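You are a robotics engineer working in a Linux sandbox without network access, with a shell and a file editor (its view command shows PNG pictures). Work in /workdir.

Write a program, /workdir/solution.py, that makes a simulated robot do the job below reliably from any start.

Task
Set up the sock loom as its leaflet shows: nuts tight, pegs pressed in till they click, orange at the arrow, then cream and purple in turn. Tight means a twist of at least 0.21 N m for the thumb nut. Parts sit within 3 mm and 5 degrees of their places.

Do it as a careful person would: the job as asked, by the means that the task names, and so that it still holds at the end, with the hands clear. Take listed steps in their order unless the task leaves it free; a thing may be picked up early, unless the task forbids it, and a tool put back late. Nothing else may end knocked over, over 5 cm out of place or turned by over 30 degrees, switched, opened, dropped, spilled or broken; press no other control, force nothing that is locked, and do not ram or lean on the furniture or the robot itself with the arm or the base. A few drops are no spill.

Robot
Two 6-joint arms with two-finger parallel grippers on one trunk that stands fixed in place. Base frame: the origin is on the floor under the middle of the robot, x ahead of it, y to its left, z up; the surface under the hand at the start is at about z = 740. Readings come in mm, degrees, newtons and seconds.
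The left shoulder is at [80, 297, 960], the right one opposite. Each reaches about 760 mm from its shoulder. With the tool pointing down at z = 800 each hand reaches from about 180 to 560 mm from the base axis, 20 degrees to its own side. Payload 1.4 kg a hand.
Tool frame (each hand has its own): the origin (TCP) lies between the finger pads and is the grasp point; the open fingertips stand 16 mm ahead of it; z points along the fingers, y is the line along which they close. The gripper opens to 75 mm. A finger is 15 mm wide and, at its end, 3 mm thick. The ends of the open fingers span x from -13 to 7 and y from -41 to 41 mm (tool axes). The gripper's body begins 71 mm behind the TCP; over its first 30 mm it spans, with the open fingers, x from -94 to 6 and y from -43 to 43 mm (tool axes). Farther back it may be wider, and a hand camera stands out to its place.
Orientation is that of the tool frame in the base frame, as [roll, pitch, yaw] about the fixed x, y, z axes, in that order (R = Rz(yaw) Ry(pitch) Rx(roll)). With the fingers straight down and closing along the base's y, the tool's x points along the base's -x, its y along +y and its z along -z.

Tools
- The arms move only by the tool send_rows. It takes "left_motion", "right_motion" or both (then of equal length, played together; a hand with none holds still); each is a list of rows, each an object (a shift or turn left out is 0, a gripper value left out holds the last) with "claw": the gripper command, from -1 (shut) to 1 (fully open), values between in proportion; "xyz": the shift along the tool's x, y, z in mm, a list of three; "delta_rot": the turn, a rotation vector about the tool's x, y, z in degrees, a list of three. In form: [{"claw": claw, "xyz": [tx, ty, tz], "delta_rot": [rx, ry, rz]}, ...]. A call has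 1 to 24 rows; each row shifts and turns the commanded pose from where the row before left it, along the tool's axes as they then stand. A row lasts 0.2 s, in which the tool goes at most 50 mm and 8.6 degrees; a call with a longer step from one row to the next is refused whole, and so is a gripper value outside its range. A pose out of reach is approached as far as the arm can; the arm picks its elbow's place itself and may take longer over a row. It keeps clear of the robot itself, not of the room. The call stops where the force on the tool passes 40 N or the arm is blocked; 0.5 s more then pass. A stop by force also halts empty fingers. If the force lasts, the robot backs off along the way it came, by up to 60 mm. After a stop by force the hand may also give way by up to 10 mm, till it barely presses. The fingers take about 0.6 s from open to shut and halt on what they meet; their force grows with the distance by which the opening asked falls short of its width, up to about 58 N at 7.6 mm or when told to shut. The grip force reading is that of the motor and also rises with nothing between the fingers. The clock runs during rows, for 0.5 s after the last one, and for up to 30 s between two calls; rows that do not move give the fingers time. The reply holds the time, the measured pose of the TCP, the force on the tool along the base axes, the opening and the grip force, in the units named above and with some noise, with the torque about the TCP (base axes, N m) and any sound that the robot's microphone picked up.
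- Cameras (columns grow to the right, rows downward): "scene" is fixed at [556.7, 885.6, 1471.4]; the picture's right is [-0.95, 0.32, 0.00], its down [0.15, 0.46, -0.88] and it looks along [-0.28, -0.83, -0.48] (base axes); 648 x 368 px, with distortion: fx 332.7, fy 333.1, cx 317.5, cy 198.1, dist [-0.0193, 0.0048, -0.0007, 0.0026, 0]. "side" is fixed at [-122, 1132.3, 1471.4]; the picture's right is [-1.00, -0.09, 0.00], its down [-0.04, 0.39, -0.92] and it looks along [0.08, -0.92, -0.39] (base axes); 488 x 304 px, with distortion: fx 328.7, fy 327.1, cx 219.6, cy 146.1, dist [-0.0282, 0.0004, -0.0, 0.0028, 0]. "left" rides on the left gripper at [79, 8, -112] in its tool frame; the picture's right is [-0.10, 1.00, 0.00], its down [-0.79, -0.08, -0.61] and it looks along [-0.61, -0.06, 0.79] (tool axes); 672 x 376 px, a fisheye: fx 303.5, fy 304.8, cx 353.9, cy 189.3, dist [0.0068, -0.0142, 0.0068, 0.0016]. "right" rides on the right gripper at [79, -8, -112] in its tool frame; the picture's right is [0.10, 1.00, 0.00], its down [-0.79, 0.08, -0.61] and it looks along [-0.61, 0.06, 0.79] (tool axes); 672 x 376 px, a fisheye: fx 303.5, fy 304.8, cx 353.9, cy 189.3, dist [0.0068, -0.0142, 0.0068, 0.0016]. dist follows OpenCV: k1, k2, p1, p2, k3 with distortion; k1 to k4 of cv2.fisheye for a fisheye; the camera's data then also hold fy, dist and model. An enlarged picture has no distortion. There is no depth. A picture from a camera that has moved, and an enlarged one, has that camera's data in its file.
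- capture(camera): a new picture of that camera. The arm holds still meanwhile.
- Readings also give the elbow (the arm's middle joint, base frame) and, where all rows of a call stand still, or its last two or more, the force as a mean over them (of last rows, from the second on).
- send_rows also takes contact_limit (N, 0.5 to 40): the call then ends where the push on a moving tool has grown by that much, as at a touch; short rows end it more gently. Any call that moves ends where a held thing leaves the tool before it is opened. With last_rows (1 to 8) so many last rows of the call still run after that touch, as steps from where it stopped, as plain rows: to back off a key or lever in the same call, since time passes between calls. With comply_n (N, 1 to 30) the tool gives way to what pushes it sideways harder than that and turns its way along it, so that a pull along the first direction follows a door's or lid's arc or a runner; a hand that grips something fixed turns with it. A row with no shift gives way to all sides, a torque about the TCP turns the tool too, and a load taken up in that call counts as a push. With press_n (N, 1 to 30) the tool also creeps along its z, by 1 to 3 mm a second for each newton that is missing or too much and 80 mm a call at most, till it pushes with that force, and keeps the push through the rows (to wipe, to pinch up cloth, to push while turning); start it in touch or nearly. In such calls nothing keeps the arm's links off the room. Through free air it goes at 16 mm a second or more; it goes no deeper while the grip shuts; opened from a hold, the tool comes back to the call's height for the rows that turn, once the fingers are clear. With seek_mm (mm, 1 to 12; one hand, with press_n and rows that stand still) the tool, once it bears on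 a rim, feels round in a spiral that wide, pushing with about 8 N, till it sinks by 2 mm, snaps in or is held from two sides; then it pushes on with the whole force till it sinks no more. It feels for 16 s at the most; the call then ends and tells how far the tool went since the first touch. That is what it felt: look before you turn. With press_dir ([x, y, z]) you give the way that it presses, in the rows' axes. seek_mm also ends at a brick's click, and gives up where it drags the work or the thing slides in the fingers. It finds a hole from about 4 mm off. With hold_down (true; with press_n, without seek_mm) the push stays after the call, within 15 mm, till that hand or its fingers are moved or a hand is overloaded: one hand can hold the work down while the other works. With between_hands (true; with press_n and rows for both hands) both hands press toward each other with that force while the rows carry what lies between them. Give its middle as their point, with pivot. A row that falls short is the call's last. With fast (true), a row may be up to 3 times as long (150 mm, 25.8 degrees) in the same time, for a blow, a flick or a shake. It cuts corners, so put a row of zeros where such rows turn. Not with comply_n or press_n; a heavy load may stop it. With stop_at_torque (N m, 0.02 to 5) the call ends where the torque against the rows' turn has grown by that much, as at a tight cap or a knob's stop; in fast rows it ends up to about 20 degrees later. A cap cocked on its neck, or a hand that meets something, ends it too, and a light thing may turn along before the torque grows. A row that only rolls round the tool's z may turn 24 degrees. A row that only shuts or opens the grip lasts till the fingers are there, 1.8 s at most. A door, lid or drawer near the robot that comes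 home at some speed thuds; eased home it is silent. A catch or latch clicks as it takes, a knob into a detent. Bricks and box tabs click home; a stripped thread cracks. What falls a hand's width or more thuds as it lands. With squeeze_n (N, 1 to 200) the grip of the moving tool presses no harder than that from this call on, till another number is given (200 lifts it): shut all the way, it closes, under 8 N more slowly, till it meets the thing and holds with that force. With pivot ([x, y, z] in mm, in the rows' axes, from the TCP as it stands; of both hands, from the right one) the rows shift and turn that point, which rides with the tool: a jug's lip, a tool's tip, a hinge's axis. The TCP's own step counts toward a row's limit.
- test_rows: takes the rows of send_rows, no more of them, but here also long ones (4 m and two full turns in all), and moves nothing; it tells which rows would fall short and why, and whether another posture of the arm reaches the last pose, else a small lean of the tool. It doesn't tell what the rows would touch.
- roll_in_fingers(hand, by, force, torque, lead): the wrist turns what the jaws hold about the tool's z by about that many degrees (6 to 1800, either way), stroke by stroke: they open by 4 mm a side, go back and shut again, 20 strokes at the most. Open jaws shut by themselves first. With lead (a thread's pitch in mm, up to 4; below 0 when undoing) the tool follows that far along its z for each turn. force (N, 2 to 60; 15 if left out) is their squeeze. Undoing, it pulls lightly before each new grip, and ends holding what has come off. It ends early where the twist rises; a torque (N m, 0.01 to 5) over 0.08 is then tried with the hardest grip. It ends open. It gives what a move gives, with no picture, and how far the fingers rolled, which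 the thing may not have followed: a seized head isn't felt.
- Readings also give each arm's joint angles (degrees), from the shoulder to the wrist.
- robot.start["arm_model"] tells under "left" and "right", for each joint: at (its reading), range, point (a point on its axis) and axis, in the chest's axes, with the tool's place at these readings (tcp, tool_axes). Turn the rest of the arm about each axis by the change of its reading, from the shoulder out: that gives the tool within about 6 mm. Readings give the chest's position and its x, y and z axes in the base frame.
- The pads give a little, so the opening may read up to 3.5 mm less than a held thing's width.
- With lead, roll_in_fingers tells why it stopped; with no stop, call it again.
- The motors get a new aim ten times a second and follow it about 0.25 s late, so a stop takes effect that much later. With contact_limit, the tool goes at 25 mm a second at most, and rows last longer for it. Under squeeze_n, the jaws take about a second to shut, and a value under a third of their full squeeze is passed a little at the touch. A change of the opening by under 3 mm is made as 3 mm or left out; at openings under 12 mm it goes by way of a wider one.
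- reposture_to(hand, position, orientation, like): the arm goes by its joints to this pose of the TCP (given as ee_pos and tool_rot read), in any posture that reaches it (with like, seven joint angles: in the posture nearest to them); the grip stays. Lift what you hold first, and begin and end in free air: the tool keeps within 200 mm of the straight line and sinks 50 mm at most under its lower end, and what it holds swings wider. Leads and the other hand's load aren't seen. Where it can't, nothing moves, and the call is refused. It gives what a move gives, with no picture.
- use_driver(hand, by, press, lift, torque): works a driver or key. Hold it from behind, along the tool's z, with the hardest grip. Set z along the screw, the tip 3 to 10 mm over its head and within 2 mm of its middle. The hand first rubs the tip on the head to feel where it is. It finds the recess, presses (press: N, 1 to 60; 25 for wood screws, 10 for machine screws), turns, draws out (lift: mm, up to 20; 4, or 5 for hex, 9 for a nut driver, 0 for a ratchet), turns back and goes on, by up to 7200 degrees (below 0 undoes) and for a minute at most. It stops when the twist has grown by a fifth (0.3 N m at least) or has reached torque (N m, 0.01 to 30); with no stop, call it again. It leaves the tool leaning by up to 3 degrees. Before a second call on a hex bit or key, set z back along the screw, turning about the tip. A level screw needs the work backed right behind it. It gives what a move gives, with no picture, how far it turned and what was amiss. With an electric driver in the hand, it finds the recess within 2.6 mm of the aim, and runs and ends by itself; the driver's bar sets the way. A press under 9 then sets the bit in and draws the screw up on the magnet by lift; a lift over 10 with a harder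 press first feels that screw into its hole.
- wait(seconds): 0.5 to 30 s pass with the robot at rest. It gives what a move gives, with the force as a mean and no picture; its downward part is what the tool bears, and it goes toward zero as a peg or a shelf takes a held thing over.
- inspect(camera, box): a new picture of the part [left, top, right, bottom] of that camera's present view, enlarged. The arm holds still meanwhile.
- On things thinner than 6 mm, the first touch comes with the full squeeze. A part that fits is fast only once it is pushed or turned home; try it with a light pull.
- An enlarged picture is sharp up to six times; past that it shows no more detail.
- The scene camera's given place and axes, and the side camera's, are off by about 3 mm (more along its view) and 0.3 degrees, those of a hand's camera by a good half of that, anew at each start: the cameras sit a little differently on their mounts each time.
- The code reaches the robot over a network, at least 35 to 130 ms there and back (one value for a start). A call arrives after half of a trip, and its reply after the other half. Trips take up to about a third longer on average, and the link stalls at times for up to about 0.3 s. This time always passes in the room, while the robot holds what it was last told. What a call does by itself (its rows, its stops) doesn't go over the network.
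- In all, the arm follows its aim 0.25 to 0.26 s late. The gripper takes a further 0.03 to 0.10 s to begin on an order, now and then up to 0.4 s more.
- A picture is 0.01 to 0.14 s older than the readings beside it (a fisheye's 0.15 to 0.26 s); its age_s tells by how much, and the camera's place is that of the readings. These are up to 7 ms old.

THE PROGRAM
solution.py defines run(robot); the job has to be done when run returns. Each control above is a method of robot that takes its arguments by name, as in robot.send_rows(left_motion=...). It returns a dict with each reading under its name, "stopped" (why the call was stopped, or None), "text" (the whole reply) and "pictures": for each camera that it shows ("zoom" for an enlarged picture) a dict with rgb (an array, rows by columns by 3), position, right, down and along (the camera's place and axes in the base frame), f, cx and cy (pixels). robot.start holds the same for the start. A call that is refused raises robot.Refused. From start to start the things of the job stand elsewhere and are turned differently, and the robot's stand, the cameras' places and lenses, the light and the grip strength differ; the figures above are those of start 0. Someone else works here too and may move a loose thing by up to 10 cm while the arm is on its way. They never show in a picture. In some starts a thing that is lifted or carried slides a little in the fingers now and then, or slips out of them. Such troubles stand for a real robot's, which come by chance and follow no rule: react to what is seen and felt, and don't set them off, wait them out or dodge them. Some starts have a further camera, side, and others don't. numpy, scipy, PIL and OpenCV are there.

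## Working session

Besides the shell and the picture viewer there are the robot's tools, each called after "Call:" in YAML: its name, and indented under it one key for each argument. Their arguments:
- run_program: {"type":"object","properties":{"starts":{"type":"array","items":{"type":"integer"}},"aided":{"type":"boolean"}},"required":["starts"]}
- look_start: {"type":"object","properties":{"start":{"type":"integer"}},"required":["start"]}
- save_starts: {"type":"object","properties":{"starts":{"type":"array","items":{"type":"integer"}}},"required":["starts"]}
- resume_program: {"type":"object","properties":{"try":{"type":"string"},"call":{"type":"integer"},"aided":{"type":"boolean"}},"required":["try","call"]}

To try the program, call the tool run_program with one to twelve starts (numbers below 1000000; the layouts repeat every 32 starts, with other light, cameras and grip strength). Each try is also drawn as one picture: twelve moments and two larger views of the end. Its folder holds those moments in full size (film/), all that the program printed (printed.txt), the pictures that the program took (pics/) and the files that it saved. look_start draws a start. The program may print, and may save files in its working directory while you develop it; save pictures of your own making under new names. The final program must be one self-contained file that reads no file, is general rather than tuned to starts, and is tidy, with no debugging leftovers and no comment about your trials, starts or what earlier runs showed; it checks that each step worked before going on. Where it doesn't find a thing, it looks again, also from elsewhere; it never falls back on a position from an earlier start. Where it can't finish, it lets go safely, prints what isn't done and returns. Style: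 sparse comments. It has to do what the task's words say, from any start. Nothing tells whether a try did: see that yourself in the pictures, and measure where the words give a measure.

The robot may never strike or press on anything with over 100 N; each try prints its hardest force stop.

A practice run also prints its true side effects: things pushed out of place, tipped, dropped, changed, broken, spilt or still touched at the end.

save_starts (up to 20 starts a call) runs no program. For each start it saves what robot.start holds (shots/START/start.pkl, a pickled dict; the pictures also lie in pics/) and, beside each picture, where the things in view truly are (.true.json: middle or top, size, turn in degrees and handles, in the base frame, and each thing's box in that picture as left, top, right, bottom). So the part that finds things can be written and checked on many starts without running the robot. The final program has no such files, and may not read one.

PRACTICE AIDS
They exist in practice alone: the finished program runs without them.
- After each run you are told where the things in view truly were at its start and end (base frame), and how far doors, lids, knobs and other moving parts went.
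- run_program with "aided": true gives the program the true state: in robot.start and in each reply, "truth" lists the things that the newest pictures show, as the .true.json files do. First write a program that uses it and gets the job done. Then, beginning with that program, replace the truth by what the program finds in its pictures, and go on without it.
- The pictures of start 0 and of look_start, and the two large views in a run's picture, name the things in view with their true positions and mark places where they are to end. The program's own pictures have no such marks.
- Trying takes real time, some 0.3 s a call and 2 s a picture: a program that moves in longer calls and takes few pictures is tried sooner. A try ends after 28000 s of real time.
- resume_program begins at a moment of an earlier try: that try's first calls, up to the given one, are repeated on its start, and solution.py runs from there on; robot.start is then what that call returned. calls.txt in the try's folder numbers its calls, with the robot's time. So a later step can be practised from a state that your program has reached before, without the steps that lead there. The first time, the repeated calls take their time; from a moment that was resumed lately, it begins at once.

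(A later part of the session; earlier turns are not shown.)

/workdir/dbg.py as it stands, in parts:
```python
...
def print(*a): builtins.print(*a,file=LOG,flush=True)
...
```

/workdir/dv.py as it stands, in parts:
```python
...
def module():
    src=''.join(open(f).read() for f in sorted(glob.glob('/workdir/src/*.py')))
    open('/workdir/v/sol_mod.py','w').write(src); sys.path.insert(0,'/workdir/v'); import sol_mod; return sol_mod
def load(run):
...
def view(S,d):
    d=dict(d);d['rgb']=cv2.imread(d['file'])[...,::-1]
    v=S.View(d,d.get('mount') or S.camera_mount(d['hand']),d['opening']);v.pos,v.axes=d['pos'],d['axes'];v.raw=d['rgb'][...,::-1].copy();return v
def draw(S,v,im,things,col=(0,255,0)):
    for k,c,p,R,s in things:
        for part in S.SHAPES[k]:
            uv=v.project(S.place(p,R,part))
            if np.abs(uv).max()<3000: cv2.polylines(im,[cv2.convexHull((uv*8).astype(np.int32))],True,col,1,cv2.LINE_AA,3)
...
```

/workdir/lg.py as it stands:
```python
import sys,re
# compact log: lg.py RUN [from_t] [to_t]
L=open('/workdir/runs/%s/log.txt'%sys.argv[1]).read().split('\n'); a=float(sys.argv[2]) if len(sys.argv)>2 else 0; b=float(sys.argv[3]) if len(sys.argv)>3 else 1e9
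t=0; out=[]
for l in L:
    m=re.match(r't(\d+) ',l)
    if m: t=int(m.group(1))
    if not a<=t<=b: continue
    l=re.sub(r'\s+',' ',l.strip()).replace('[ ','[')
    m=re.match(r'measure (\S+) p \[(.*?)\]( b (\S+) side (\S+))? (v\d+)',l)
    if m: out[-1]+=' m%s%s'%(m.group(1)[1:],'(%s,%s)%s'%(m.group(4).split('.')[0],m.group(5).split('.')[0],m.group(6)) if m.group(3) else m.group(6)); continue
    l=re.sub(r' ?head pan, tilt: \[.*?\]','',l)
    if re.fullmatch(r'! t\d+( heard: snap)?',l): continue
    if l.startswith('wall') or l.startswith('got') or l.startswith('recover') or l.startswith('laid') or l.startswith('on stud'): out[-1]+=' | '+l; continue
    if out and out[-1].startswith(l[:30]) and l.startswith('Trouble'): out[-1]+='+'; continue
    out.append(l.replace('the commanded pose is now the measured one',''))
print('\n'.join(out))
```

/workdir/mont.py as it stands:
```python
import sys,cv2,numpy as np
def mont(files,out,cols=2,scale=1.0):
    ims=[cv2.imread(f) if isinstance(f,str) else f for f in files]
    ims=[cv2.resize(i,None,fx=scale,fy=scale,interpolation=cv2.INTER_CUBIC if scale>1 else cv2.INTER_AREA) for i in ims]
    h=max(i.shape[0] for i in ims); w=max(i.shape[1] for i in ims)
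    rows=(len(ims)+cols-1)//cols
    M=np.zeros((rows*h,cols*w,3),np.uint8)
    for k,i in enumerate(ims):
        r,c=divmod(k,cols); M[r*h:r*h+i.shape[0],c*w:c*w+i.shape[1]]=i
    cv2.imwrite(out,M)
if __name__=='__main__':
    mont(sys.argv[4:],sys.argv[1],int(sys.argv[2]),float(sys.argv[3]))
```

View /workdir/v/a.png

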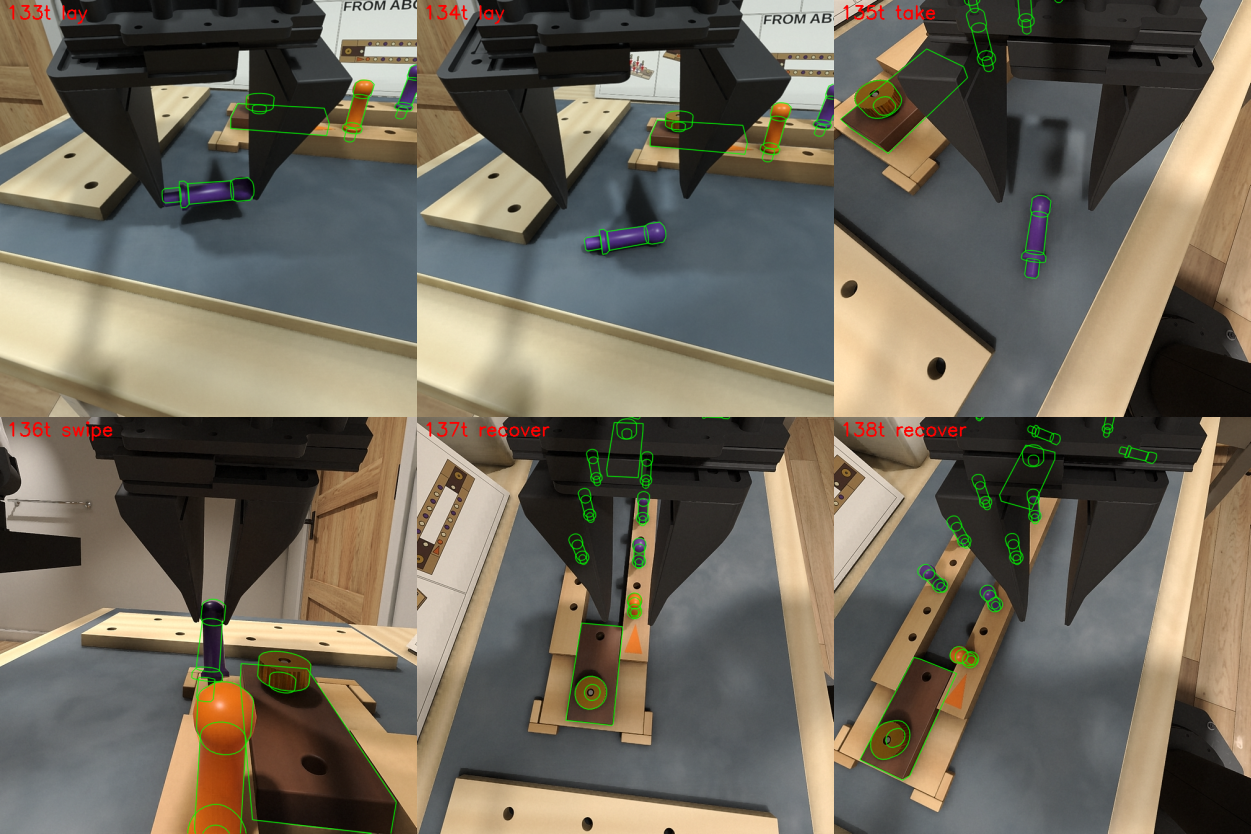

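```bash
cd /workdir && cat src/e_arm.py
```

```text
# ---------------------------------------------------------------- arms

BAND = np.array([0.45, 1.2, 1.05, 0.9, 1.0, 0.8])
LAG = np.array([0.42, 0.07, 0.05, 0.06, 0.17, 0.12])
STIFFNESS = np.array([80.0, 80, 80, 10, 10, 10])
JITTER = np.array([0.1, 0.13, 0.13, 0.13, 0.15, 0.15])
SLOP = np.array([0.07, 0.05, 0.05, 0.08, 0.12, 0.15])
SUBSETS = np.array([[k >> j & 1 for j in range(6)] for k in range(1, 64)], bool)
WIDE = (170, 20, 540, 300)
CLEAR_FIT = 0.7
PARK = np.array([-25.0, -8, 100, 72, 90, 0])


def to_rows(p, R, goals):
    """Rows through the goal poses, and where they end; the robot rounds rows, so each makes up for the one before."""
    rows = []
    for goal_p, goal_R in zip(*goals):
        shift, turn = np.round((goal_p - p) @ R, 1), np.round(np.degrees(logm(R.T @ goal_R)), 2)
        p, R = p + R @ shift, R @ expm(np.radians(turn))
        rows.append({'xyz': shift.tolist(), 'delta_rot': turn.tolist()})
    return rows, (p, R)


class Arm:
    """One arm: learns its own errors from pictures, and leads each joint's command by its friction band."""

    def __init__(self, robot, hand, things, backdrop):
        self.robot, self.hand, self.things, self.backdrop = robot, hand, things, backdrop
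        self.errors, self.cov = np.zeros(len(ERROR_SD)), np.diag(ERROR_SD ** 2)
        self.slop = np.zeros(6)
        self.edge = np.array([-BAND, BAND]) * (1 + LAG)
        self.mount, self.shell = camera_mount(hand), camera_shell(hand)
        self.cmd, self.held, self.heard, self.casts = None, None, '', [np.zeros(2)]
        self.daring = 0.0
        self.read(robot.start, True)

    def listen(self, reply):
        self.heard += ' '.join(line for line in reply['text'].split('\n') if 'heard' in line)
        return reply

    def read(self, reply, halted=False):
        h = self.hand
        q = ik(h, np.array(reply[h + '_ee_pos']), Rotation.from_euler('xyz', reply[h + '_tool_rot'], degrees=True).as_matrix())
        coarse = np.delete(np.array(reply[h + '_joint angles'], float), 2)
        self.motor = q if np.all(np.abs(q - coarse) < 0.5) else coarse
        if halted:
            self.cmd, self.aim = self.motor, fk(h, self.motor)
        self.q = self.motor + LAG * np.clip(self.motor - self.cmd, -BAND, BAND)
        self.opening, self.twist, self.clock = reply[h + '_width'], reply[h + '_torque'][2], reply['time_s']
        self.listen(reply)

    def pose(self, q=None):
        return true_pose(self.hand, (self.q if q is None else q) + self.slop, self.errors)

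    def joints(self, p, R):
        q = np.broadcast_to(self.q, np.shape(p)[:-1] + (6,))
        for _ in range(5):
            (true_p, true_R), (read_p, read_R) = self.pose(q), fk(self.hand, q)
            turn = read_R @ np.swapaxes(true_R, -1, -2)
            q = ik(self.hand, read_p + apply(turn, p - true_p), turn @ R)
        return q

    def base(self):
        return foot(self.hand) + self.errors[ORIGIN] - LOOM_GUESS

    def margin(self, q):
        return np.minimum((q - Q_LO) * [1, 1, 0.5, 1, 1, 1], Q_HI - q).min(-1)

    def clearance(self, p, R, opening=None):
        P = place(p, R, hand_points(self.opening if opening is None else opening, self.shell))
        trunk = box_gap(P - self.base() + foot(self.hand), TRUNK)
        return np.min([box_gap(P, GROUND), self.backdrop.gap(P) - 2, trunk - 4, bead_gap(P, self.things)], 0).min(-1)

    def leeway(self, q, opening):
        """How far the hand, as the joints read it, is from where the robot shuns its own plate and shoulder."""
        p, R = fk(self.hand, q)
        gap, near = np.full(len(q), 40.0), p[:, 0] < 350
        P = place(p[near], R[near], hand_points(np.broadcast_to(opening, len(q))[near]))
        shoulder = norm(np.maximum(P - foot(self.hand), [-np.inf, -np.inf, 0]), axis=-1) - 66
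        gap[near] = np.minimum(box_gap(P, TRUNK + [0, 9, -12, 12, 12]), shoulder).min(-1)
        return gap

    def load_clearance(self, p, R):
        if self.held is None:
            return np.full(np.shape(p)[:-1], np.inf)
        spheres = self.held.beads()
        P = place(p, R, spheres[:, :3])
        return (np.min([box_gap(P, GROUND), self.backdrop.gap(P), bead_gap(P, self.things)], 0) - spheres[:, 3]).min(-1)

    # -- moving

    def sync(self):
        """Makes the commanded pose the measured one, unless the robot refuses that."""
        p, R = fk(self.hand, self.motor)
        angles = Rotation.from_matrix(R).as_euler('xyz', degrees=True)
        with contextlib.suppress(self.robot.Refused):
            reply = self.robot.reposture_to(hand=self.hand, position=p.tolist(), orientation=angles.tolist())
            self.cmd, self.aim = self.motor, (p, R)
            self.read(reply)

    def play(self, commands, rest=3, claw=None, learn=False, slack=7, **options):
        commands = np.vstack([self.cmd, commands])
        fine, before = [], self.q
        for a, b in zip(commands, commands[1:]):
            P, R = fk(self.hand, np.linspace(a, b, 9))
            shift, turn = norm(np.diff(P, axis=0), axis=1), np.degrees(norm(logm(R[1:] @ R[:-1].transpose(0, 2, 1)), axis=1))
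            pace = max(8 * shift.max() / (30 if self.held else 42), turn.max(), np.abs(b - a).max() / 12)
            fine += list(np.linspace(a, b, int(pace) + 2)[1:])
        fine = np.array(fine + [commands[-1]] * rest)
        for part in np.split(fine, range(24, len(fine), 24)):
            rows, aim = to_rows(*self.aim, fk(self.hand, part))
            if claw is not None:
                rows[0]['claw'], claw = float(np.clip(claw / 37.5 - 1, -1, 1)), None
            reply = self.robot.send_rows(**{self.hand + '_motion': rows}, **options)
            self.cmd, self.aim = part[-1], aim
            halt = reply['stopped'] or 'out of reach' in reply['text'] and 'the pose is out of reach'
            self.read(reply, bool(halt))
            if halt:
                self.sync()
                raise Trouble(halt)
        lead, moved = self.cmd - self.q, self.q - before
        if np.abs(lead).max() > slack:
            self.sync()
            raise Trouble('the arm fell short of its aim')
        for edge, way in zip(self.edge, (-1, 1)):
            free = (moved * way > 0.25) & (lead * way > 0.4 * BAND) & (lead * way < 2 * BAND)
            edge += 0.3 * learn * free * (lead - edge)

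    def follow(self, path, strain=0.0, **options):
        lead, last, commands = np.clip(self.cmd - self.q, *1.3 * self.edge), self.q, []
        for q, extra in zip(path, np.broadcast_to(strain, np.shape(path))):
            moving = np.abs(q - last) > 0.15
            lead = np.where(moving, np.where(q > last, self.edge[1], self.edge[0]), lead)
            last = np.where(moving, q, last)
            commands.append(np.clip(last + lead + extra, Q_LO - [0, 0, 3, 0, 0, 0], Q_HI))
        self.play(commands, learn=not np.any(strain), **options)

    def line(self, p, R=None, step=15, **options):
        p0, R0 = self.pose()
        turn = np.zeros(3) if R is None else logm(R0.T @ R)
        count = int(max(norm(p - p0) / step, np.degrees(norm(turn)) / 6)) + 1
        t = np.arange(1, count + 1)[:, None] / count
        self.follow(self.joints(p0 + (p - p0) * t, R0 @ expm(turn * t)), **options)

    def raised(self, q, height):
        """The joint angles this much higher; a high way also leads out from the shoulder, to give the wrist room."""
        p, R = self.pose(q)
        out = (p - self.base()) * [1, 1, 0]
        up = self.joints(p + height * (UP + 0.7 * unit(out) * (height > 100 and norm(out) < 250)), R)
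        return up if self.margin(up) > 0 else q - np.array([0, 1, 0, -0.4, 0, 0]) * height / 7

    def travel(self, goal, **options):
        """Goes to these joint angles on the lowest way that keeps the hand and its load clear."""
        def room(path):
            p, R = self.pose(path)
            return np.min([self.clearance(p, R), self.load_clearance(p, R), self.leeway(path, self.opening) + 6], 0)

        best, t = None, np.linspace(0, 1, 16)[:, None]
        ends = np.minimum(room(np.array([self.q, goal])), 14)
        for first, second in ((0, 0), (25, 0), (0, 25), (25, 25), (60, 25), (25, 60), (60, 60), (110, 110), (170, 170)):
            way = [self.q, self.raised(self.q, first), self.raised(goal, second), goal]
            path = np.vstack([a + (b - a) * t for a, b in zip(way, way[1:])])
            wanted = np.minimum(14, (ends - 2 + 0.8 * norm(path[:, None] - [self.q, goal], axis=2)).min(1))
            spare = (room(path) - wanted).min()
            if best is None or spare > best[0]:
                best = spare, [q for q, used in zip(way[1:], (first, second, True)) if used]
            if spare > 0:
                break
        self.follow(best[1], **options)

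    def miss(self, p, R, point):
        now_p, now_R = self.pose()
        return np.r_[p + R @ point - now_p - now_R @ point, np.degrees(logm(R @ now_R.T))]

    def jacobian(self, point):
        """How the tool's point shifts and turns for a degree of each joint."""
        P, A = self.pose(self.q + 0.1 * np.eye(7, 6, -1))
        P = P + A @ point
        return np.hstack([P[1:] - P[0], np.degrees(logm(A[1:] @ A[0].T))]).T * 10

    def settle(self, p, R, point=np.zeros(3), tol=0.8, weights=(1, 1, 1, 0.4, 0.4, 0.4), tries=6):
        """Nudges as few joints as will do until the tool's point is within tol of its goal."""
        weights = np.array(weights, float)
        for _ in range(tries):
            miss = self.miss(p, R, point) * weights
            if norm(miss[:3]) < tol and norm(miss[3:]) < 1.5 * tol:
                break
            J = self.jacobian(point) * weights[:, None]
            B = J * SUBSETS[:, None]
            back = B.transpose(0, 2, 1)
            steps = apply(np.linalg.inv(back @ B + 0.01 * np.eye(6)), back @ miss)
            lead = self.cmd - self.q
            taut = lead * np.sign(steps) > 0.55 * BAND
            scatter = ((B * (JITTER * np.where(taut, 1.0, 1.5))[:, None]) ** 2).sum((1, 2))
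            cost = ((miss - steps @ J.T) ** 2).sum(1) + scatter
            k = cost.argmin()
            if cost[k] > miss @ miss:
                break
            edge = np.where(steps[k] > 0, self.edge[1], self.edge[0])
            edge = np.where(taut[k], np.where(np.abs(steps[k]) < 0.6, lead, (lead + edge) / 2), edge).clip(*1.3 * self.edge)
            count = int(np.abs(J @ steps[k])[:3].max() / 6) + 1
            t = np.arange(1, count + 1)[:, None] / count
            self.play(np.where(SUBSETS[k], self.q + edge + steps[k] * t, self.cmd), rest=2, learn=True)
        return self.miss(p, R, point)

    def strain(self, point, force):
        """How far the commands must lead the joints for the tool's point to bear this force."""
        moments = force @ np.degrees(self.jacobian(point)[:3]) / 1000
        return np.degrees(moments / STIFFNESS)

    def push(self, point, force, sway=0.0):
        """Presses the tool's point down; with a sway it also tugs the held peg's head to and fro, to work it in."""
        def with_friction(lead):
            return lead + np.clip(lead / 0.5, -1, 1) * BAND

        rocking = np.zeros((1, 6))
        if sway:
            tugs = rot('z', 157.5 * np.arange(10))[..., 0] * sway * np.r_[[1] * 8, 0.6, 0.3][:, None]
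            rocking = np.vstack([rocking, with_friction(self.strain(self.held.p, tugs)).repeat(2, 0), rocking])
        self.play(self.motor + with_friction(self.strain(point, -force * UP)) + rocking, rest=2, slack=40)

    def rise(self, height, step=6):
        self.line(self.pose()[0] + height * UP, step=step)

    def grip(self, opening, squeeze=200):
        self.play([self.cmd], rest=1, claw=opening, squeeze_n=squeeze)

    def draws_out(self):
        """Lifts the held thing off the loom by stages. The loom lies loose: where it comes along, the hand goes back down."""
        for _ in range(6):
            if self.tip()[2] > (RAIL_Z if self.held.kind == 'peg' else STUD_Z) - 3:
                break
            before, (p, R) = self.look(), self.pose()
            P = self.tip() * [1, 1, 0] + np.stack(grid(range(-50, 51), range(-50, 51), [RAIL_Z]), -1)
            P = P[over_loom(P, 4) & before.sees(P) & ~hidden(before, P, [self.held.carried(p, R)], 5)]
            with contextlib.suppress(Trouble):
                self.line(p + 8 * UP, R, step=2)
            old, new = (cv2.GaussianBlur(view.slopes(), (0, 0), 2) for view in (before, self.picture(WIDE)))
            misfit = [np.abs(sample(new, before.project(P - z * UP)) - sample(old, before.project(P))).sum() for z in range(12)]
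            if np.argmin(misfit) < 3:
                self.line(p, R, step=2)
                return False
        self.rise(18, step=3)
        return True

    def tip(self):
        p, R = self.pose()
        return p + R @ self.held.foot()

    def upright(self, R):
        """The orientation nearest to R in which the held thing's axis is vertical."""
        axis = R @ self.held.R[:, 2]
        return expm(unit(np.cross(axis, UP) + 1e-9) * np.arccos(min(axis[2], 1.0))) @ R

    # -- looking

    def picture(self, box):
        reply = self.listen(self.robot.inspect(camera=self.hand, box=[int(v) for v in box]))
        return View(reply['pictures']['zoom'], self.mount, self.opening)

    def look(self):
        view = self.picture(WIDE)
        self.locate(view)
        self.casts += view.cast() if view.holes and not self.held else []
        view.balance(np.median(self.casts, 0))
        return view

    def zoom(self, points, pad=12):
        """An enlarged view of these points of the scene, placed as the last look placed the arm."""
        p, R = self.pose()
        lens = self.robot.start['pictures'][self.hand]
        X = ((points - p) @ R - self.mount[0]) @ self.mount[1]
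        off = norm(X[:, :2], axis=1, keepdims=True) + 1e-9
        uv = X[:, :2] / off * np.arctan2(off, X[:, 2:]) * lens['f'] + [lens['cx'], lens['cy']]
        half = np.maximum(np.ptp(uv, axis=0) / 2 + pad * lens['f'] / X[:, 2].min(), (50, 40))
        middle = (uv.min(0) + uv.max(0)) / 2
        box = np.clip(np.r_[middle - half, middle + half], 0, lens['rgb'].shape[1::-1] * 2)
        view = self.picture(box.astype(int))
        view.pos, view.axes = p + R @ self.mount[0], R @ self.mount[1]
        view.balance(np.median(self.casts, 0))
        return view

    def measure(self, swings=(0,), depth_sd=0.2, view=None):
        """Finds how the held thing lies in the fingers, trying it swung by these angles about the closing line."""
        (p, R), held = self.pose(), self.held
        guesses = [held]
        if len(swings) > 1 and held.kind == 'peg':
            guesses += [held.moved(held.p, expm(np.cross(held.R[:, 2], [0, side, 0])) @ held.R) for side in (-0.12, 0.12)]
            guesses += [held.moved(held.p + [x, 0, z], held.R) for x, z in ((4, 0), (-4, 0), (4, -4), (-4, -4), (-4, 4), (4, 4))]
        elif len(swings) > 1:
            guesses += [held.moved(held.p - drop * R[2] * [1, 0, 1], held.R) for drop in (4, 8)]
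        guesses = [guess.swung(swing).carried(p, R) for swing in swings for guess in guesses]
        view = view or self.zoom(np.vstack([guess.beads()[:, :3] for guess in guesses]), 14)
        sight = unit(held.p - self.mount[0])
        shifts = R @ (2 * np.eye(3) + (depth_sd - 2) * np.outer(sight, sight))
        turns = R * ((4, 12, 4) if held.kind == 'peg' else (2, 4, 2))
        fits = [trace(view, guess, shifts, turns, (5, 3, 1.5, 0.8, 0.5, 0.4)) for guess in guesses]
        found = max(fits, key=lambda t: t.score - 0.1 * norm(t.R[:, 2] - R @ held.R[:, 2]))
        if found.score > CLEAR_FIT:
            self.held = found.within(p, R)
        return found.score

    def locate(self, view):
        """Places the view by the kit's holes and corrects the arm's errors with it (iterated Kalman update)."""
        count = len(self.errors)
        prior = np.r_[self.errors, np.zeros(6)]
        cov = np.diag(np.r_[np.zeros(count), SLOP ** 2])
        cov[:count, :count] = self.cov + np.diag(BOARD_DRIFT ** 2)

        def linearise(x):
            X = x + 0.01 * np.eye(count + 7, count + 6, -1)
            p, R = true_pose(self.hand, self.q + X[:, count:], X[:, :count])
            pos, axes = p + R @ self.mount[0], R @ self.mount[1]
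            view.pos, view.axes = pos[0], axes[0]
            return np.hstack([pos[1:] - pos[0], logm(axes[1:] @ axes[0].T)]).T / 0.01

        G, x = linearise(prior), prior
        spots, post = dark_spots(view), G @ cov @ G.T
        score, pairs = match_holes(view, 2 * post, spots)
        if len(spots) >= 5 and 2 * len(pairs) < len(spots):
            shoved = cov + np.diag(np.r_[40 * BOARD_DRIFT, np.zeros(6)] ** 2)
            other = match_holes(view, G @ shoved @ G.T, spots)
            if other[0] > score + 15 and len(other[1]) >= 5:
                cov, (score, pairs) = shoved, other
        seen, holes = np.array(pairs if score > 12 else [], int).reshape(-1, 2).T
        for reach in (0, 0, 0, 0, 4, 2.5, 1.2, 0.8):
            J, r = hole_misfit(view, spots[seen, :2], HOLES[holes])
            Je, re = edge_misfit(view, post, reach) if reach else (J[:0], r[:0])
            C, d, step = G @ cov @ G.T, G @ (x - prior), np.zeros(6)
            for width in (2 * reach, reach, reach / 2, 0):
                weight = 1 / (1 + ((re - Je @ step) / max(width, 0.6)) ** 2) ** 2
                A, b = J.T @ J + Je.T * weight @ Je, J.T @ r + Je.T * weight @ re
                pull = np.linalg.solve(np.eye(6) + A @ C, b + A @ d)
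                step = C @ pull - d
            x, gain = prior + cov @ G.T @ pull, np.linalg.solve(np.eye(6) + A @ C, A)
            post, shrink = C - C @ gain @ C, cov @ G.T @ gain @ G @ cov
            G = linearise(x)
        view.holes, view.edges, view.cov = len(holes), int(weight.sum()), post
        self.errors, self.slop, self.cov = x[:count], x[count:], (cov - (shrink + shrink.T) / 2)[:count, :count]

    def align_camera(self, views):
        """Finds where the camera sits on its mount from the outline of the open fingers, which all views share."""
        edges = np.median([view.slopes() / (view.slopes() + 0.1) for view in views], 0).astype(np.float32)
        side = np.vstack([np.linspace(a, b, 8)[1:-1] for a, b in zip(FINGER_OUTLINE, FINGER_OUTLINE[1:])]) + [0, self.opening / 2, 0]
        points, view, shift = np.vstack([side, side * [1, -1, 1]]), views[0], np.zeros(3)
        view.pos, view.axes = self.mount
        for step in (1.2, 0.4, 0.12):
            trials = shift + step * np.stack(grid(*[range(-4, 5)] * 3), -1)
            shift = trials[sample(edges, view.project(points - trials[:, None])).mean(1).argmax()]
        self.mount = self.mount[0] + shift, self.mount[1]
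        self.errors[AT_TOOL] -= shift

    def viewpoint(self, target, distance, rng):
        yaw, lean, side = grid(np.arange(-135, 136, 15), np.arange(-24, 49, 8), (-30, -15, 0, 15, 30))
        R = tool(yaw, lean, side)
        sight = unit([-0.3, 0, 1])
        p = target - R @ (self.mount[0] + distance * sight)
        q = self.joints(p, R)
        slant = np.degrees(np.arccos(-(R @ sight)[:, 2]))
        cost = slant + 0.1 * np.abs(q - self.q).max(1) + 0.2 * np.abs(side) + rng.uniform(0, 5, len(q))
        order = [k for k in np.argsort(cost) if self.margin(q[k]) > 4][:150]
        clear = np.nonzero(self.clearance(p[order], R[order]) > 16)[0] if order else []
        return q[order[clear[0]]] if len(clear) else None

    def calibrate(self):
        s = SIDE[self.hand]
        views = []
        for x, y in ((-70, 190), (-70, 110), (-130, 220), (-30, 260), (-130, 120)):
            self.line(np.array([x, s * y, 950.0]), tool(0, 10), step=40)
            views.append(self.look())
            if views[-1].holes >= 7:
                break
        else:
            raise Trouble('the loom is not to be seen')
        for (x, y, z), yaw, lean, side in (((-40, 130, 880), -40, 25, 0), ((-70, 260, 870), 10, 10, 15), ((-10, 240, 870), 60, 30, -10)):
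            q = self.joints(np.array([x, s * y, z], float), tool(s * yaw, lean, s * side))
            self.travel(np.clip(q, Q_LO + [0, 0, 15, 3, 3, 3], Q_HI - 3))
            views.append(self.look())
        self.align_camera(views)
```

```bash
cd /workdir && cat src/f_plan.py
```

```text
# ---------------------------------------------------------------- planning

LEANS = np.arange(-45.0, 66, 5)
PEG_LEANS = np.arange(-5.0, 51, 5)
PEG_PAD = np.array([0.0, 0, 9])
HOVER, HOVER_OPENING = 34.0, 48.0
WALLS = np.array([edge for box in RACKS + RAILS[:1] + [MAT] for edge in list(rim(*box))[::3]
                  if min(floor_at(edge[:3] - 2 * edge[3:] + d * np.cross(UP, edge[3:])) for d in (-12, 12)) == box[4]
                  and floor_at(edge[:3] + 3 * edge[3:]) < box[4] - 10 and on_table(edge[:3], 20)])
Grasp = namedtuple('Grasp', 'p R flush opening width dip by_head cost')


def penalty(value, bad, good, slack=0.0):
    return np.where(value < bad - slack, np.inf, 10 * (np.maximum(good - value, 0) / (good - bad)) ** 2)


def effort(arm, p, R, opening, lifts=(4, 12, 26), stretch=1.3, target=None):
    """The cost of lowering the hand to each of these poses; endless where it is out of reach, blocked or pinches a bystander."""
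    cost, gap, opening = np.full(len(p), np.inf), np.full(len(p), np.inf), np.broadcast_to(opening, len(p))
    ok = np.nonzero(norm((p - apply(R, TCP) - arm.base())[:, :2], axis=1) < 620)[0]
    if len(ok):
        q, high = arm.joints(p[ok], R[ok]), arm.joints(p[ok] + HOVER * UP, R[ok])
        margin = np.minimum(arm.margin(q), arm.margin(high) + 3)
        cost[ok] = np.maximum(penalty(margin, 2, 12), stretch * penalty(q[:, 2], 36, 82, 3 + 2 * arm.daring))
        ok, q, high = (v[np.isfinite(cost[ok])] for v in (ok, q, high))
        gap[ok] = np.minimum(arm.leeway(q, opening[ok]), arm.leeway(high, np.maximum(opening[ok], HOVER_OPENING)))
        ok = ok[opening[ok] < 40]
        bystanders = [t for t in arm.things if t.standing() and t is not target]
        gap[ok] = np.minimum(gap[ok], bead_gap(place(p[ok], R[ok], FINGER[::2] * [1, 0, 1]), bystanders, STUDS[:0]).min(-1))
    for lift in (None,) + lifts:
        ok = np.nonzero(np.isfinite(cost) & (gap > 0.3 - arm.daring))[0]
        for k in np.split(ok, range(150, len(ok), 150)) if len(ok) else ():
            found = arm.clearance(p[k] + (lift or 0) * UP, R[k], opening[k])
            gap[k] = np.minimum(gap[k], 3.5 + 2 * found if lift is None else found)
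    return cost + penalty(gap, 0.3, 4.5, arm.daring)


def pad_point(lean, height, shift=0.0):
    """The spot on the pads that lies this high above the fingertips' lowest corner."""
    x = np.interp(lean, (-45, 0, 45), (-6, -0.5, 1.9)) + shift
    a = np.radians(lean)
    return np.stack([x, 0 * x, 16 - (height - np.where(lean > 0, 6 - x, x + 7) * np.abs(np.sin(a))) / np.cos(a)], -1)


def swing(held):
    """The lean of the tool at which the held peg hangs straight down."""
    return np.degrees(np.arctan2(-held.R[0, 2], -held.R[2, 2]))


def grasps(thing, direct):
    """Ways to take the thing: those from which it can be fitted, or all. It turns flush with the pads as they shut."""
    frame, centre, around, twists = thing.R, thing.p, range(-180, 180, 15), (-35, -20, 0, 20, 35)
    if thing.standing():
        rows = [grid([0], around, [0], PEG_LEANS, [0], (23, 31), [8], [0], [13.3])]
    elif thing.kind == 'peg':
        across = unit(np.cross(thing.R[:, 2], UP))
        frame = np.array([-thing.R[:, 2], across, np.cross(across, thing.R[:, 2])]).T
        rows = [grid([0], (0, 180), [0], LEANS, (-10, 0, 10), (20, 27), (5.8, 4.4), [0], [13.3])]
        if not direct:
            rows += [grid([along], [yaw], twists, LEANS[1::2], (-18, 0, 18), (19, 26, 38), (6, 4.4), [0], [10.5])
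                     for along, yaw in ((16, 0), (21, 180))]
            rows += [grid([along], [yaw], [0], LEANS[1::2], (-36, -27, 27, 36), (17, 21), (6, 4.4), [0], [10.5])
                     for along, yaw in ((16, 0), (21, 180))]
            rows += [grid([19.8], (90, -90), (-8, 0, 8), LEANS, [0], (59, 67), (6, 4.4), (-3, 0, 3), [51.2])]
    elif thing.kind == 'bridge':
        centre = thing.at(0, 0, -6)
        rows = [grid((-6, 4, 14, 24), (0, 180), [0], LEANS, [0], (51, 60), (4.5, 3), [0], [42.6])]
        if not direct:
            rows += [grid((-10, 5, 20, 35, 50), (0, 180), twists, LEANS[1::2], [0], (51, 60, 75), (4.5, 3), [0], [42.6]),
                     grid((-10, 20, 50), (0, 180), twists, LEANS[1::2], (-9, 9), (51, 60, 72), (7, 5.5), [0], [42.6])]
    else:
        centre = thing.at(0, 0, -5)
        rows = [grid([0], around, [0], LEANS[4:-2], [0], (36, 45), [6.5], [0], [26.8])]
    rows = np.hstack(rows)
    skew, opening, width = np.radians(np.abs(rows[2])), rows[5], rows[8]
    along, yaw, twist, lean, side, opening, height, shift, width = rows[:, opening > width / np.cos(skew) + 16 * np.tan(skew) + 4]
    slope = np.abs(np.sin(np.radians(side)))
    R, flush = frame @ tool(yaw + twist, lean, side), frame @ tool(yaw, lean, side * (thing.kind == 'peg'))
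    pad = pad_point(lean, height - opening / 2 * slope, shift)
    if thing.standing():
        pad[:] = PEG_PAD
    cost = ((lean - 10) / 25) ** 2 + 0.25 * np.abs(side) + 1.5 * (np.minimum(height.max(), 6) - height).clip(0) + (twist / 12) ** 2
    p = centre + along[:, None] * frame[:, 0] - apply(R, pad)
    return Grasp(p, R, flush, opening, width, (opening - width) / 2 * slope, width == 13.3, cost + 0.4 * np.abs(shift))


def some(grasp, which):
    return Grasp(*(values[which] for values in grasp))


def apart(grasp, p, R):
    """How unlike the pose each grasp is; 1 is about 10 mm or 10 degrees."""
    return norm(grasp.p - p, axis=-1) / 10 + norm(grasp.R - R, axis=(-2, -1)) * 4


def in_hand(thing, grasp):
    turn = grasp.R @ grasp.flush.T
    middle = grasp.p + grasp.R @ PEG_PAD
    return thing.moved(middle + turn @ (thing.p - middle), turn @ thing.R).within(grasp.p, grasp.R)


def lever(R, head):
    """How far a peg held by its head stands out sideways from the wrist."""
    return norm(apply(R, TCP + head + 74 * UP)[..., :2], axis=-1)


def insertions(arm, holes, head, leans):
    """Costs and yaws, by hole and lean, of pressing in a peg held by its head; a long lever strains the wrist."""
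    k, lean, off = grid(range(len(holes)), leans, range(-60, 61, 12))
    hole = np.array(holes)[k.astype(int)]
    yaw = heading(hole - arm.base()) + off
    R = tool(yaw, lean)
    cost = effort(arm, hole - PEG_COLLAR * UP - apply(R, head), R, 25, (0, 14)) + (lever(R, head) / 55) ** 2 + (off / 40) ** 2
    cost, yaw = (v.reshape(len(holes), len(leans), -1) for v in (cost + penalty(lean, -12, 10), yaw))
    return cost.min(2), np.take_along_axis(yaw, cost.argmin(2)[..., None], 2)[..., 0]


def swipe_costs(costs):
    """Costs by lean where the lean comes from a swipe, and so is some degrees off."""
    padded = np.pad(costs, 1, constant_values=np.inf)
    return costs + 0.5 * np.minimum(np.maximum(padded[:-2], padded[2:]) - np.minimum(costs, 99), 12).clip(0)


def seated(colour, spot):
    if colour == 'brown':
        return Thing('bridge', colour, spot - 14 * UP, rot('z', -90 * np.sign(spot[1])))
    return Thing('nut', colour, spot + 7.5 * UP, np.eye(3)) if colour == 'brass' else peg_in(spot, colour)


def seatings(colour, stud):
    """Poses in which a bridge or nut is set onto a stud. A bridge goes in with its near edge first, which also saves reach."""
    thing = seated(colour, stud)
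    if thing.kind == 'bridge':
        return [(thing.p + 1.5 * UP, rot('y', -4) @ thing.R)]
    return [(thing.p, rot('z', yaw)) for yaw in range(0, 360, 30)]


def fitter(arm, colour, places):
    """Gives the function that tells the cost of getting a thing from each grasp into the best of these places."""
    def rigid(thing, grasp):
        costs = []
        for p, R in (seating for stud in places for seating in seatings(colour, stud)):
            turn = R @ thing.R.T
            costs.append(effort(arm, p + (grasp.p - thing.p) @ turn.T, turn @ grasp.R, grasp.opening, (4, 14)))
        return np.min(costs, 0)

    def swung(thing, grasp):
        way = -thing.R[:, 2] @ grasp.R
        b = np.degrees(np.arctan2(way[:, 0], way[:, 2]))
        as_is = np.interp(b, PEG_LEANS, by_lean.clip(0, 999), 999, 999)
        swiped = (swipe_costs(by_lean) + 4 + (np.abs(b[:, None] - PEG_LEANS) / 50) ** 2).min(1)
        return np.minimum(np.where(as_is < 99, as_is, np.inf), swiped + penalty(np.minimum(b + 100, 112 - b), 0, 30))

    if colour not in PEG_COLOURS:
        return rigid
    by_lean = insertions(arm, places, PEG_PAD, PEG_LEANS)[0].min(0)
    return swung


def strokes(arm, top):
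    """The longest run of hand poses in which the arm can turn a nut clockwise, and the pads' spot on it."""
    best, yaws = (0, None, None), heading(top - arm.base()) + np.arange(110, -111, -10)
    for lean in range(0, 41, 5):
        R, pad = tool(yaws, lean), pad_point(lean, 6.5)
        fine = np.r_[False, effort(arm, top - 5 * UP - R @ pad, R, 42, (4,), 0.7) < 6, False]
        for start, end in np.nonzero(np.diff(fine))[0].reshape(-1, 2):
            merit = min(end - start - 1, 18) * (1 - lean / 70)
            if merit > best[0]:
                best = merit, R[start:end], pad
    return best


def plan_swipe(arm, goal):
    """A path on which a wall swings the lightly held peg towards the goal lean; returns it with the swing it gives."""
    b = swing(arm.held)
    s = np.sign(goal - b)
    k, lean = grid(range(len(WALLS)), np.arange(-60, 66, 5))
    first, last = s * (lean - b), np.maximum(s * (lean - goal), -22)
    k, lean, first, last = (v[(first < 56) & (first > last + 2) & (first > -10)] for v in (k.astype(int), lean, first, last))
    tip, out = WALLS[k, :3] - 8 * UP, WALLS[k, 3:]
    R = tool(heading(-s * out), lean)

    def hand(angle, pick=slice(None)):
        a = np.radians(angle)[:, None]
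        off = np.where(a > 0, 4 * np.cos(a), 4 / np.cos(a) - 7 * np.tan(a))
        return tip[pick] + (off - PEG_TIP * np.sin(a)) * out[pick] - PEG_TIP * np.cos(a) * UP - R[pick] @ arm.held.p

    room = np.min([bead_gap(tip + d * out + 0.6 * d * UP, arm.things) for d in (4, 16, 28)], 0)
    cost = penalty(room, 9, 16) + (first.clip(30) - 30) ** 2 / 120 + 0.25 * (last - s * (lean - goal)) + (last.clip(None, 0) / 14) ** 2
    cost += 3 * (tip[:, 2] < MAT_Z) + norm(tip - arm.pose()[0], axis=1) / 150
    for p in (hand(first) + 7 * out, hand(last), hand((first + last) / 2)):
        ok = np.isfinite(cost)
        cost[ok] += effort(arm, p[ok], R[ok], 26, (0,)) / 2
    if not np.isfinite(cost).any():
        raise Trouble('no wall is in reach to swing the peg against')
    k = cost.argmin()
    angles = np.linspace(first[k], last[k], int((first[k] - last[k]) / 5) + 2)
    return hand(angles, k), R[k], out[k], lean[k] - s * last[k] - b


def resting(held, by_head):
    """An orientation of the tool for laying the thing down, and the thing's pose in the hand once it lies."""
    if held.kind != 'peg':
        return held.R.T, held
    if abs(held.R[1, 2]) > 0.7:
        return tool(0, 20), held
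    b = swing(held)
    way = 1 if b < 5 else -1
    lean = b + 90 * way
    if by_head:
        lean = np.clip(15, *sorted((lean, b + 45 * way)))
    return tool(0, lean), held.swung(lean - 90 * way - b)


def rests(arm, held, by_head, opening):
    """Free spots on the mat where the arm can lay down what it holds: costs, hand poses and the thing as it lies."""
    R, held = resting(held, by_head)
    spots = np.hstack([grid(range(-175, -79, 24), range(-216, 217, 27), [MAT_Z]), grid((-150, -100, -50, 0), (-375, 375), [MAT_Z])]).T
    k, yaw = grid(range(len(spots)), range(0, 360, 20))
    R = rot('z', yaw) @ R
    p = spots[k.astype(int)] - apply(R, held.middle())
    spheres = held.beads()
    P = place(p, R, spheres[:, :3])
    lowest = place(p, R, hand_points(opening, arm.shell))[..., 2].min(1)
    lift = np.maximum(MAT_Z + 0.3 - (P[..., 2] - spheres[:, 3]).min(1), MAT_Z + 0.8 - lowest)
    p, P = p + lift[:, None] * UP, P + lift[:, None, None] * UP
    room = (np.minimum(box_gap(P, GROUND[2:]), bead_gap(P, arm.things)) - spheres[:, 3]).min(1)
    room = np.minimum(room, np.minimum(P[..., 0].min(1) - MAT[0], MAT[3] - np.abs(P[..., 1]).max(1)))
    cost = penalty(room, 5, 20) / 2
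    ok = np.isfinite(cost)
    cost[ok] += effort(arm, p[ok], R[ok], opening)
    return cost, p, R, held
```

```bash
cd /workdir && for r in runs/03[2469]_start*; do n=$(basename $r); python3 lg.py $n 2>/dev/null | grep -B3 -E "^! .*(left the tool|thud)" | grep -v "^--" | cut -c1-250 | sed "s/^/$n /" ; done | head -90; python3 - <<'E'
import dv,cv2,numpy as np
S=dv.module();V=dv.load('039_start99');d=V[136];v=dv.view(S,d);im=v.raw;im2=im.copy();dv.draw(S,v,im2,d['things'][-1:])
print(im.shape,d['opening'],d['tool'],d['held'])
a=np.hstack([i[::-1,::-1][230:520,250:440] for i in (im,im2)]); a=(255*(a/255.)**.6).astype(np.uint8); cv2.imwrite('v/a.png',cv2.resize(a,None,fx=3,fy=3,interpolation=cv2.INTER_CUBIC))
E
```

```text
032_start37 enter [32.9 -30. ] yaw 25 q2 66 [0. 0.] seen [0.9 0.1 -1.7] IN
032_start37 press F 16 depth 9.2 SNAP ()
032_start37 t1840 CARRY left purple [65.5 347.4 757.6] h0 e-1 s0.73 yaw 20 lean 21 side -18 open 38 w 10 cost 10.7 d0.0 v131 | got w 10.8 p [16.2 1.5 12.9] b -70.0 side 0.0
032_start37 ! t1870 stopped in row 5 (left hand): the held thing left the tool; 
032_start37 ! t1910 stopped in row 1 (left hand): the force on the tool passed its limit at 40 N (the readings are from after the stop); 
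032_start37 Trouble: stopped in row 1 (left hand): the force on the tool passed its limit at 40 N (the readings are from after the stop);  | recover t1910 [63.1 357.7 778.6] w 0.0 v136
032_start37 t1927 CARRY left purple [70.5 348.5 757.9] h1 e-1 s0.84 yaw 21 lean 43 side -18 open 38 w 10 cost 12.3 d0.0 v139
032_start37 ! t1951 stopped in row 2 (left hand): the held thing left the tool; 
032_start39 press F 12 depth 10.4 SNAP ()
032_start39 t1774 PICK right cream [-76.9 -228.4 758. ] h92 e-2 s0.89 yaw 92 lean 17 side 0 open 20 w 13 cost 16.6 d0.0 head v127 | got w 12.4 p [1.2 -1.3 10.8] b -65.0 side -0.0
032_start39 swipe to 15.0 from -65 | wall [-68.5 -269.8 807.2] yaw -90 lean -20 side 0 gain 67 n 15
032_start39 ! t1813 stopped in row 10 (right hand): the held thing left the tool; 
032_start42 enter [32.9 90. ] yaw -32 q2 77 [0. 0.] seen [1.5 0.1 -1.9] IN
032_start42 press F 16 depth 8.9 SNAP ()
032_start42 t1370 CARRY left purple [90.4 244.9 757.9] h3 e-1 s0.87 yaw 3 lean 43 side 18 open 38 w 10 cost 6.7 d0.0 v86
032_start42 ! t1389 stopped in row 2 (left hand): the held thing left the tool; 
032_start42 enter [33. -30.] yaw 21 q2 67 [0. 0.] seen [1.7 0.1 -3. ] IN
032_start42 press F 16 depth 10.8 SNAP ()
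032_start42 t1661 CARRY left purple [91.1 242.8 757.9] h0 e-1 s0.60 yaw -19 lean 33 side 18 open 38 w 10 cost 10.8 d0.0 v108
032_start42 ! t1688 stopped in row 2 (left hand): the held thing left the tool; 
032_start42 t1705 CARRY left purple [93.8 247.7 757.9] h0 e-1 s0.82 yaw 1 lean 53 side 18 open 38 w 10 cost 12.5 d0.0 v112
032_start42 Trouble: the fingers did not shut on the purple peg | recover t1730 [81.5 240.4 777.6] w 0.0 v113
032_start42 t1748 CARRY left purple [95. 247. 758.] h-0 e-1 s0.71 yaw 20 lean 43 side 18 open 38 w 10 cost 13.6 d0.0 v116
032_start42 ! t1774 stopped in row 2 (left hand): the held thing left the tool; 
032_start45 t71 survey {'brown': 1, 'brass': 2, 'orange': 0, 'purple': 0, 'cream': 8, None: 8} v16
032_start45 t114 survey {'brown': 2, 'brass': 2, 'orange': 1, 'purple': 7, 'cream': 8, None: 0} v24
032_start45 t114 PICK right brown [-187.6 105.9 755.9] h161 e-2 s0.81 yaw -19 lean 12 side 0 open 60 w 43 cost 0.3 d0.0 v24 | got w 42.6 p [4.4 0.4 6.1] m.98v25
032_start45 ! t148 stopped in row 4 (right hand): the held thing left the tool; 
032_start47 press F 12 depth 12.1 SNAP ()
032_start47 t1470 CARRY left purple [-162.2 238.8 758. ] h-58 e-2 s0.69 yaw 32 lean 10 side -2 open 67 w 51 cost 0.6 d0.0 v101 | got w 51.3 p [-1.1 18.2 11.7] b -33.0 side -90.0 | laid yaw -140 lean 20 side -1 [-149.8 58.5 801.2]
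032_start47 t1520 PICK right purple [-160.9 44.6 758. ] h130 e-1 s0.84 yaw -50 lean -11 side -0 open 27 w 13 cost 6.7 d0.0 head v104 | got w 13.3 p [-2.1 -0. 11.7] b 80.0 side -0.0
032_start47 ! t1545 stopped in row 6 (right hand): the held thing left the tool; 
034_start111 ! t545 right hand out of reach, approached as far as the arm can: row 1 (row 1: the arm can't take that pose from this posture; short by 0.0 mm and 3.0 degrees)
034_start111 Trouble: the pose is out of reach | recover t546 [-0.2 -173.9 790.6] w 43.8 v39
034_start111 t566 tighten [0. -173. 785.]
034_start111 ! t588 stopped in row 14 (right hand): the held thing left the tool; 
034_start111 Trouble: stopped in row 14 (right hand): the held thing left the tool;  | recover t589 [17.3 -164.8 791.8] w 0.0 v44
034_start111 t606 tighten [0. -173. 785.]
034_start111 ! t624 stopped in row 14 (right hand): the held thing left the tool; 
034_start111 Trouble: stopped in row 14 (right hand): the held thing left the tool;  | recover t624 [16.3 -163.9 792.6] w 0.2 v48
034_start111 t642 tighten [0. -173. 785.]
034_start111 ! t661 stopped in row 14 (right hand): the held thing left the tool; 
034_start133 t368 tighten [0. -173. 785.]
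034_start133 tight right yaw 82 lean 5 side -0 41 [0.09, 0.07, 0.07, 0.11, 0.07, 0.1, 0.08, 0.1, 0.07, 0.08, 0.06, 0.19, 0.37, 0.54]
034_start133 t625 PICK left brass [-122.9 39.3 759.5] h-0 e1 s0.93 yaw 15 lean 25 side -0 open 45 w 27 cost 0.4 d0.7 v49 | got w 26.8 p [-0.5 -0.1 6.8] m.96v50
034_start133 ! t657 stopped in row 6 (left hand): the held thing left the tool; 
034_start133 Trouble: stopped in row 6 (left hand): the held thing left the tool;  | recover t658 [-21.1 150.8 822.3] w 0.0 v51
034_start133 t680 PICK left brass [-64.3 95.1 760.3] h2 e7 s0.77 yaw 2 lean 32 side -1 open 45 w 27 cost 0.4 d0.7 v55 | got w 26.6 p [-1.3 0.4 6.4]
034_start133 ! t705 stopped in row 7 (left hand): the held thing left the tool; 
034_start133 ! t706 stopped (left hand): the held thing left the tool; 
034_start133 Trouble: stopped in row 7 (left hand): the held thing left the tool;  | recover t706 [-67.3 101.8 785.4] w 0.9 v56
034_start133 t727 PICK left brass [-66.6 88.2 760.9] h-2 e-15 s0.82 yaw 2 lean 20 side -12 open 45 w 27 cost 4.5 d0.7 v60 | got w 26.7 p [0. 0.6 4.3] replanned yaw -0 lean 20 side 0
034_start133 ! t752 stopped in row 8 (left hand): the held thing left the tool; 
034_start133 t1378 PICK right purple [-33.9 247.1 764.7] h34 e-21 s0.64 yaw 34 lean 51 side 0 open 20 w 13 cost 11.0 d0.7 head v96 | got w 13.6 p [2.6 -0.5 12.2] b -60.0 side -0.0
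034_start133 swipe to 15.0 from -60 | wall [-45.4 -270.7 808.6] yaw -90 lean -15 side 0 gain 67 n 15 m.70(-33,7)v98
034_start133 Trouble: the peg is not to be made out in the fingers | recover t1437 [-45.6 -264.5 830.4] w 13.1 v99
034_start133 ! t1457 stopped in row 9 (right hand): the held thing left the tool; 
034_start44 slide 173.0 q2 80 [1.5 0. ] -> [-0.8 0.7 -11.4]
034_start44 rails [(759.3, 759.1)] | on stud yaw 91 lean 3 side -5 t259
034_start44 t259 PICK right brass [-92.9 25.8 759. ] h0 e-0 s0.94 yaw -90 lean 10 side -0 open 45 w 27 cost 0.0 d0.7 v36 | got w 27.3 p [-0.1 0.2 5.2]
034_start44 ! t289 stopped in row 6 (right hand): the held thing left the tool; 
034_start46 tight right yaw 102 lean 0 side 1 43 [0.09, 0.05, 0.07, 0.06, 0.06, 0.1, 0.06, 0.08, 0.09, 0.34, 0.24, 0.38, 0.43, 0.47]
034_start46 t880 PICK left orange [-43.3 420.1 752.2] h109 e25 s0.82 yaw -71 lean 15 side 0 open 27 w 13 cost 8.9 d0.7 head v43 | got w 13.5 p [-0.9 -1.7 11.4] b 85.0 side -0.0
034_start46 swipe to 30.0 from 85 | wall [-107.9 269.5 806.7] yaw -90 lean 45 side 0 gain -55 n 13
034_start46 ! t912 stopped in row 4 (left hand): the held thing left the tool; 
034_start46 press F 16 depth 9.8 SNAP ()
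034_start46 t1273 PICK left purple [13.4 379.3 757.7] h99 e-1 s0.76 yaw -81 lean -1 side 10 open 27 w 13 cost 19.0 d0.7 head v77 | got w 13.8 p [-0.2 -0.9 11.9] b 90.0 side -0.0
034_start46 swipe to 45.0 from 90 | wall [-108.7 267.6 806.8] yaw -90 lean 55 side 0 gain -45 n 11
034_start46 ! t1304 stopped in row 6 (left hand): the held thing left the tool; 
034_start64 t1716 PICK right cream [78.9 -381.1 757.9] h-19 e-1 s0.86 yaw -19 lean 31 side 0 open 27 w 13 cost 7.0 d0.7 head v122 | got w 13.2 p [1.6 -0.3 11.9] b -60.0 side -0.0
034_start64 swipe to 15.0 from -60 | wall [57.4 -325.3 808.6] yaw 90 lean -15 side 0 gain 67 n 15 m.66(7,-0)v124
034_start64 Trouble: the peg is not to be made out in the fingers | recover t1761 [55.8 -327.7 833.3] w 12.6 v125
034_start64 ! t1786 stopped in row 13 (right hand): the held thing left the tool; 
034_start64 ! t1786 stopped (right hand): the held thing left the tool; 
034_start72 t217 PICK left brown [-173.8 136. 756.5] h2 e-1 s0.92 yaw 2 lean 29 side 0 open 60 w 43 cost 1.1 d0.7 v33
034_start72 Trouble: the fingers did not shut on the bridge | recover t246 [-203.6 133.4 769.1] w 17.1 v34
034_start72 t262 PICK left brown [-173.6 135.8 759.2] h2 e0 s0.77 yaw 2 lean 31 side 14 open 51 w 43 cost 5.4 d0.7 v37 | got w 43.0 p [-8.5 0.3 12.2] m.51v38 m.95v39
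034_start72 ! t294 stopped in row 15 (left hand): the held thing left the tool; 
034_start72 confirm purple [32.3 241.3 764.3] h-132 e15 s0.54 False t1637
034_start72 confirm purple [113.9 345.1 763.4] h79 e18 s0.46 False t1643
034_start72 t1643 CARRY left purple [3. 244.1 757.9] h176 e3 s0.78 yaw -86 lean 25 side 3 open 59 w 51 cost 4.3 d0.7 v112 | got w 9.4 p [-21.9 0.3 20.6] b 110.0 side -0.0 replanned yaw -26 lean 18 side 17
034_start72 ! t1675 stopped in row 4 (left hand): the held thing left the tool; 
036_start24 slide -173.0 q2 78 [2.6 1.7] -> [-1. 1.7 -12.7]
036_start24 rails [(759.3, 759.8)] | on stud yaw 90 lean 10 side -6 t244
036_start24 t244 CARRY right brown [113.5 -24.9 756.4] h-15 e-1 s0.91 yaw -15 lean 39 side -1 open 60 w 43 cost 3.7 d0.7 v28 | got w 42.2 p [-9.9 -1.1 14.5]
036_start24 ! t281 stopped in row 5 (right hand): the held thing left the tool; 
036_start24 t418 survey {'brown': 1, 'brass': 2, 'orange': 1, 'purple': 7, 'cream': 8, None: 0} v53
036_start24 confirm brown [124.7 -16.7 756.2] h-11 e1 s0.80 True t427
036_start24 t427 CARRY right brown [124.5 -17.1 756.2] h-11 e-1 s0.94 yaw -11 lean 39 side 0 open 60 w 43 cost 5.0 d0.7 v54 | got w 42.6 p [7.9 0.1 -0.5]
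036_start24 ! t465 stopped in row 5 (right hand): the held thing left the tool; 
(672, 672, 3) 13.0 (array([-41.53982715, 165.89808848, 819.42279019]), array([[-0.01214274, -0.99982746, -0.0140574 ],
       [-0.71770148, -0.00107419,  0.69635008],
       [-0.69624503,  0.01854461, -0.7175646 ]])) ('peg', 'purple', array([-0.14627105, -0.92793874, 11.8855798 ]), array([[-9.76257934e-02,  1.43606734e-01, -9.84807753e-01],
       [ 8.26998221e-01,  5.62204537e-01,  2.19550524e-16],
       [ 5.53663387e-01, -8.14434260e-01, -1.73648178e-01]]), np.float64(0.8380483026075324))
```

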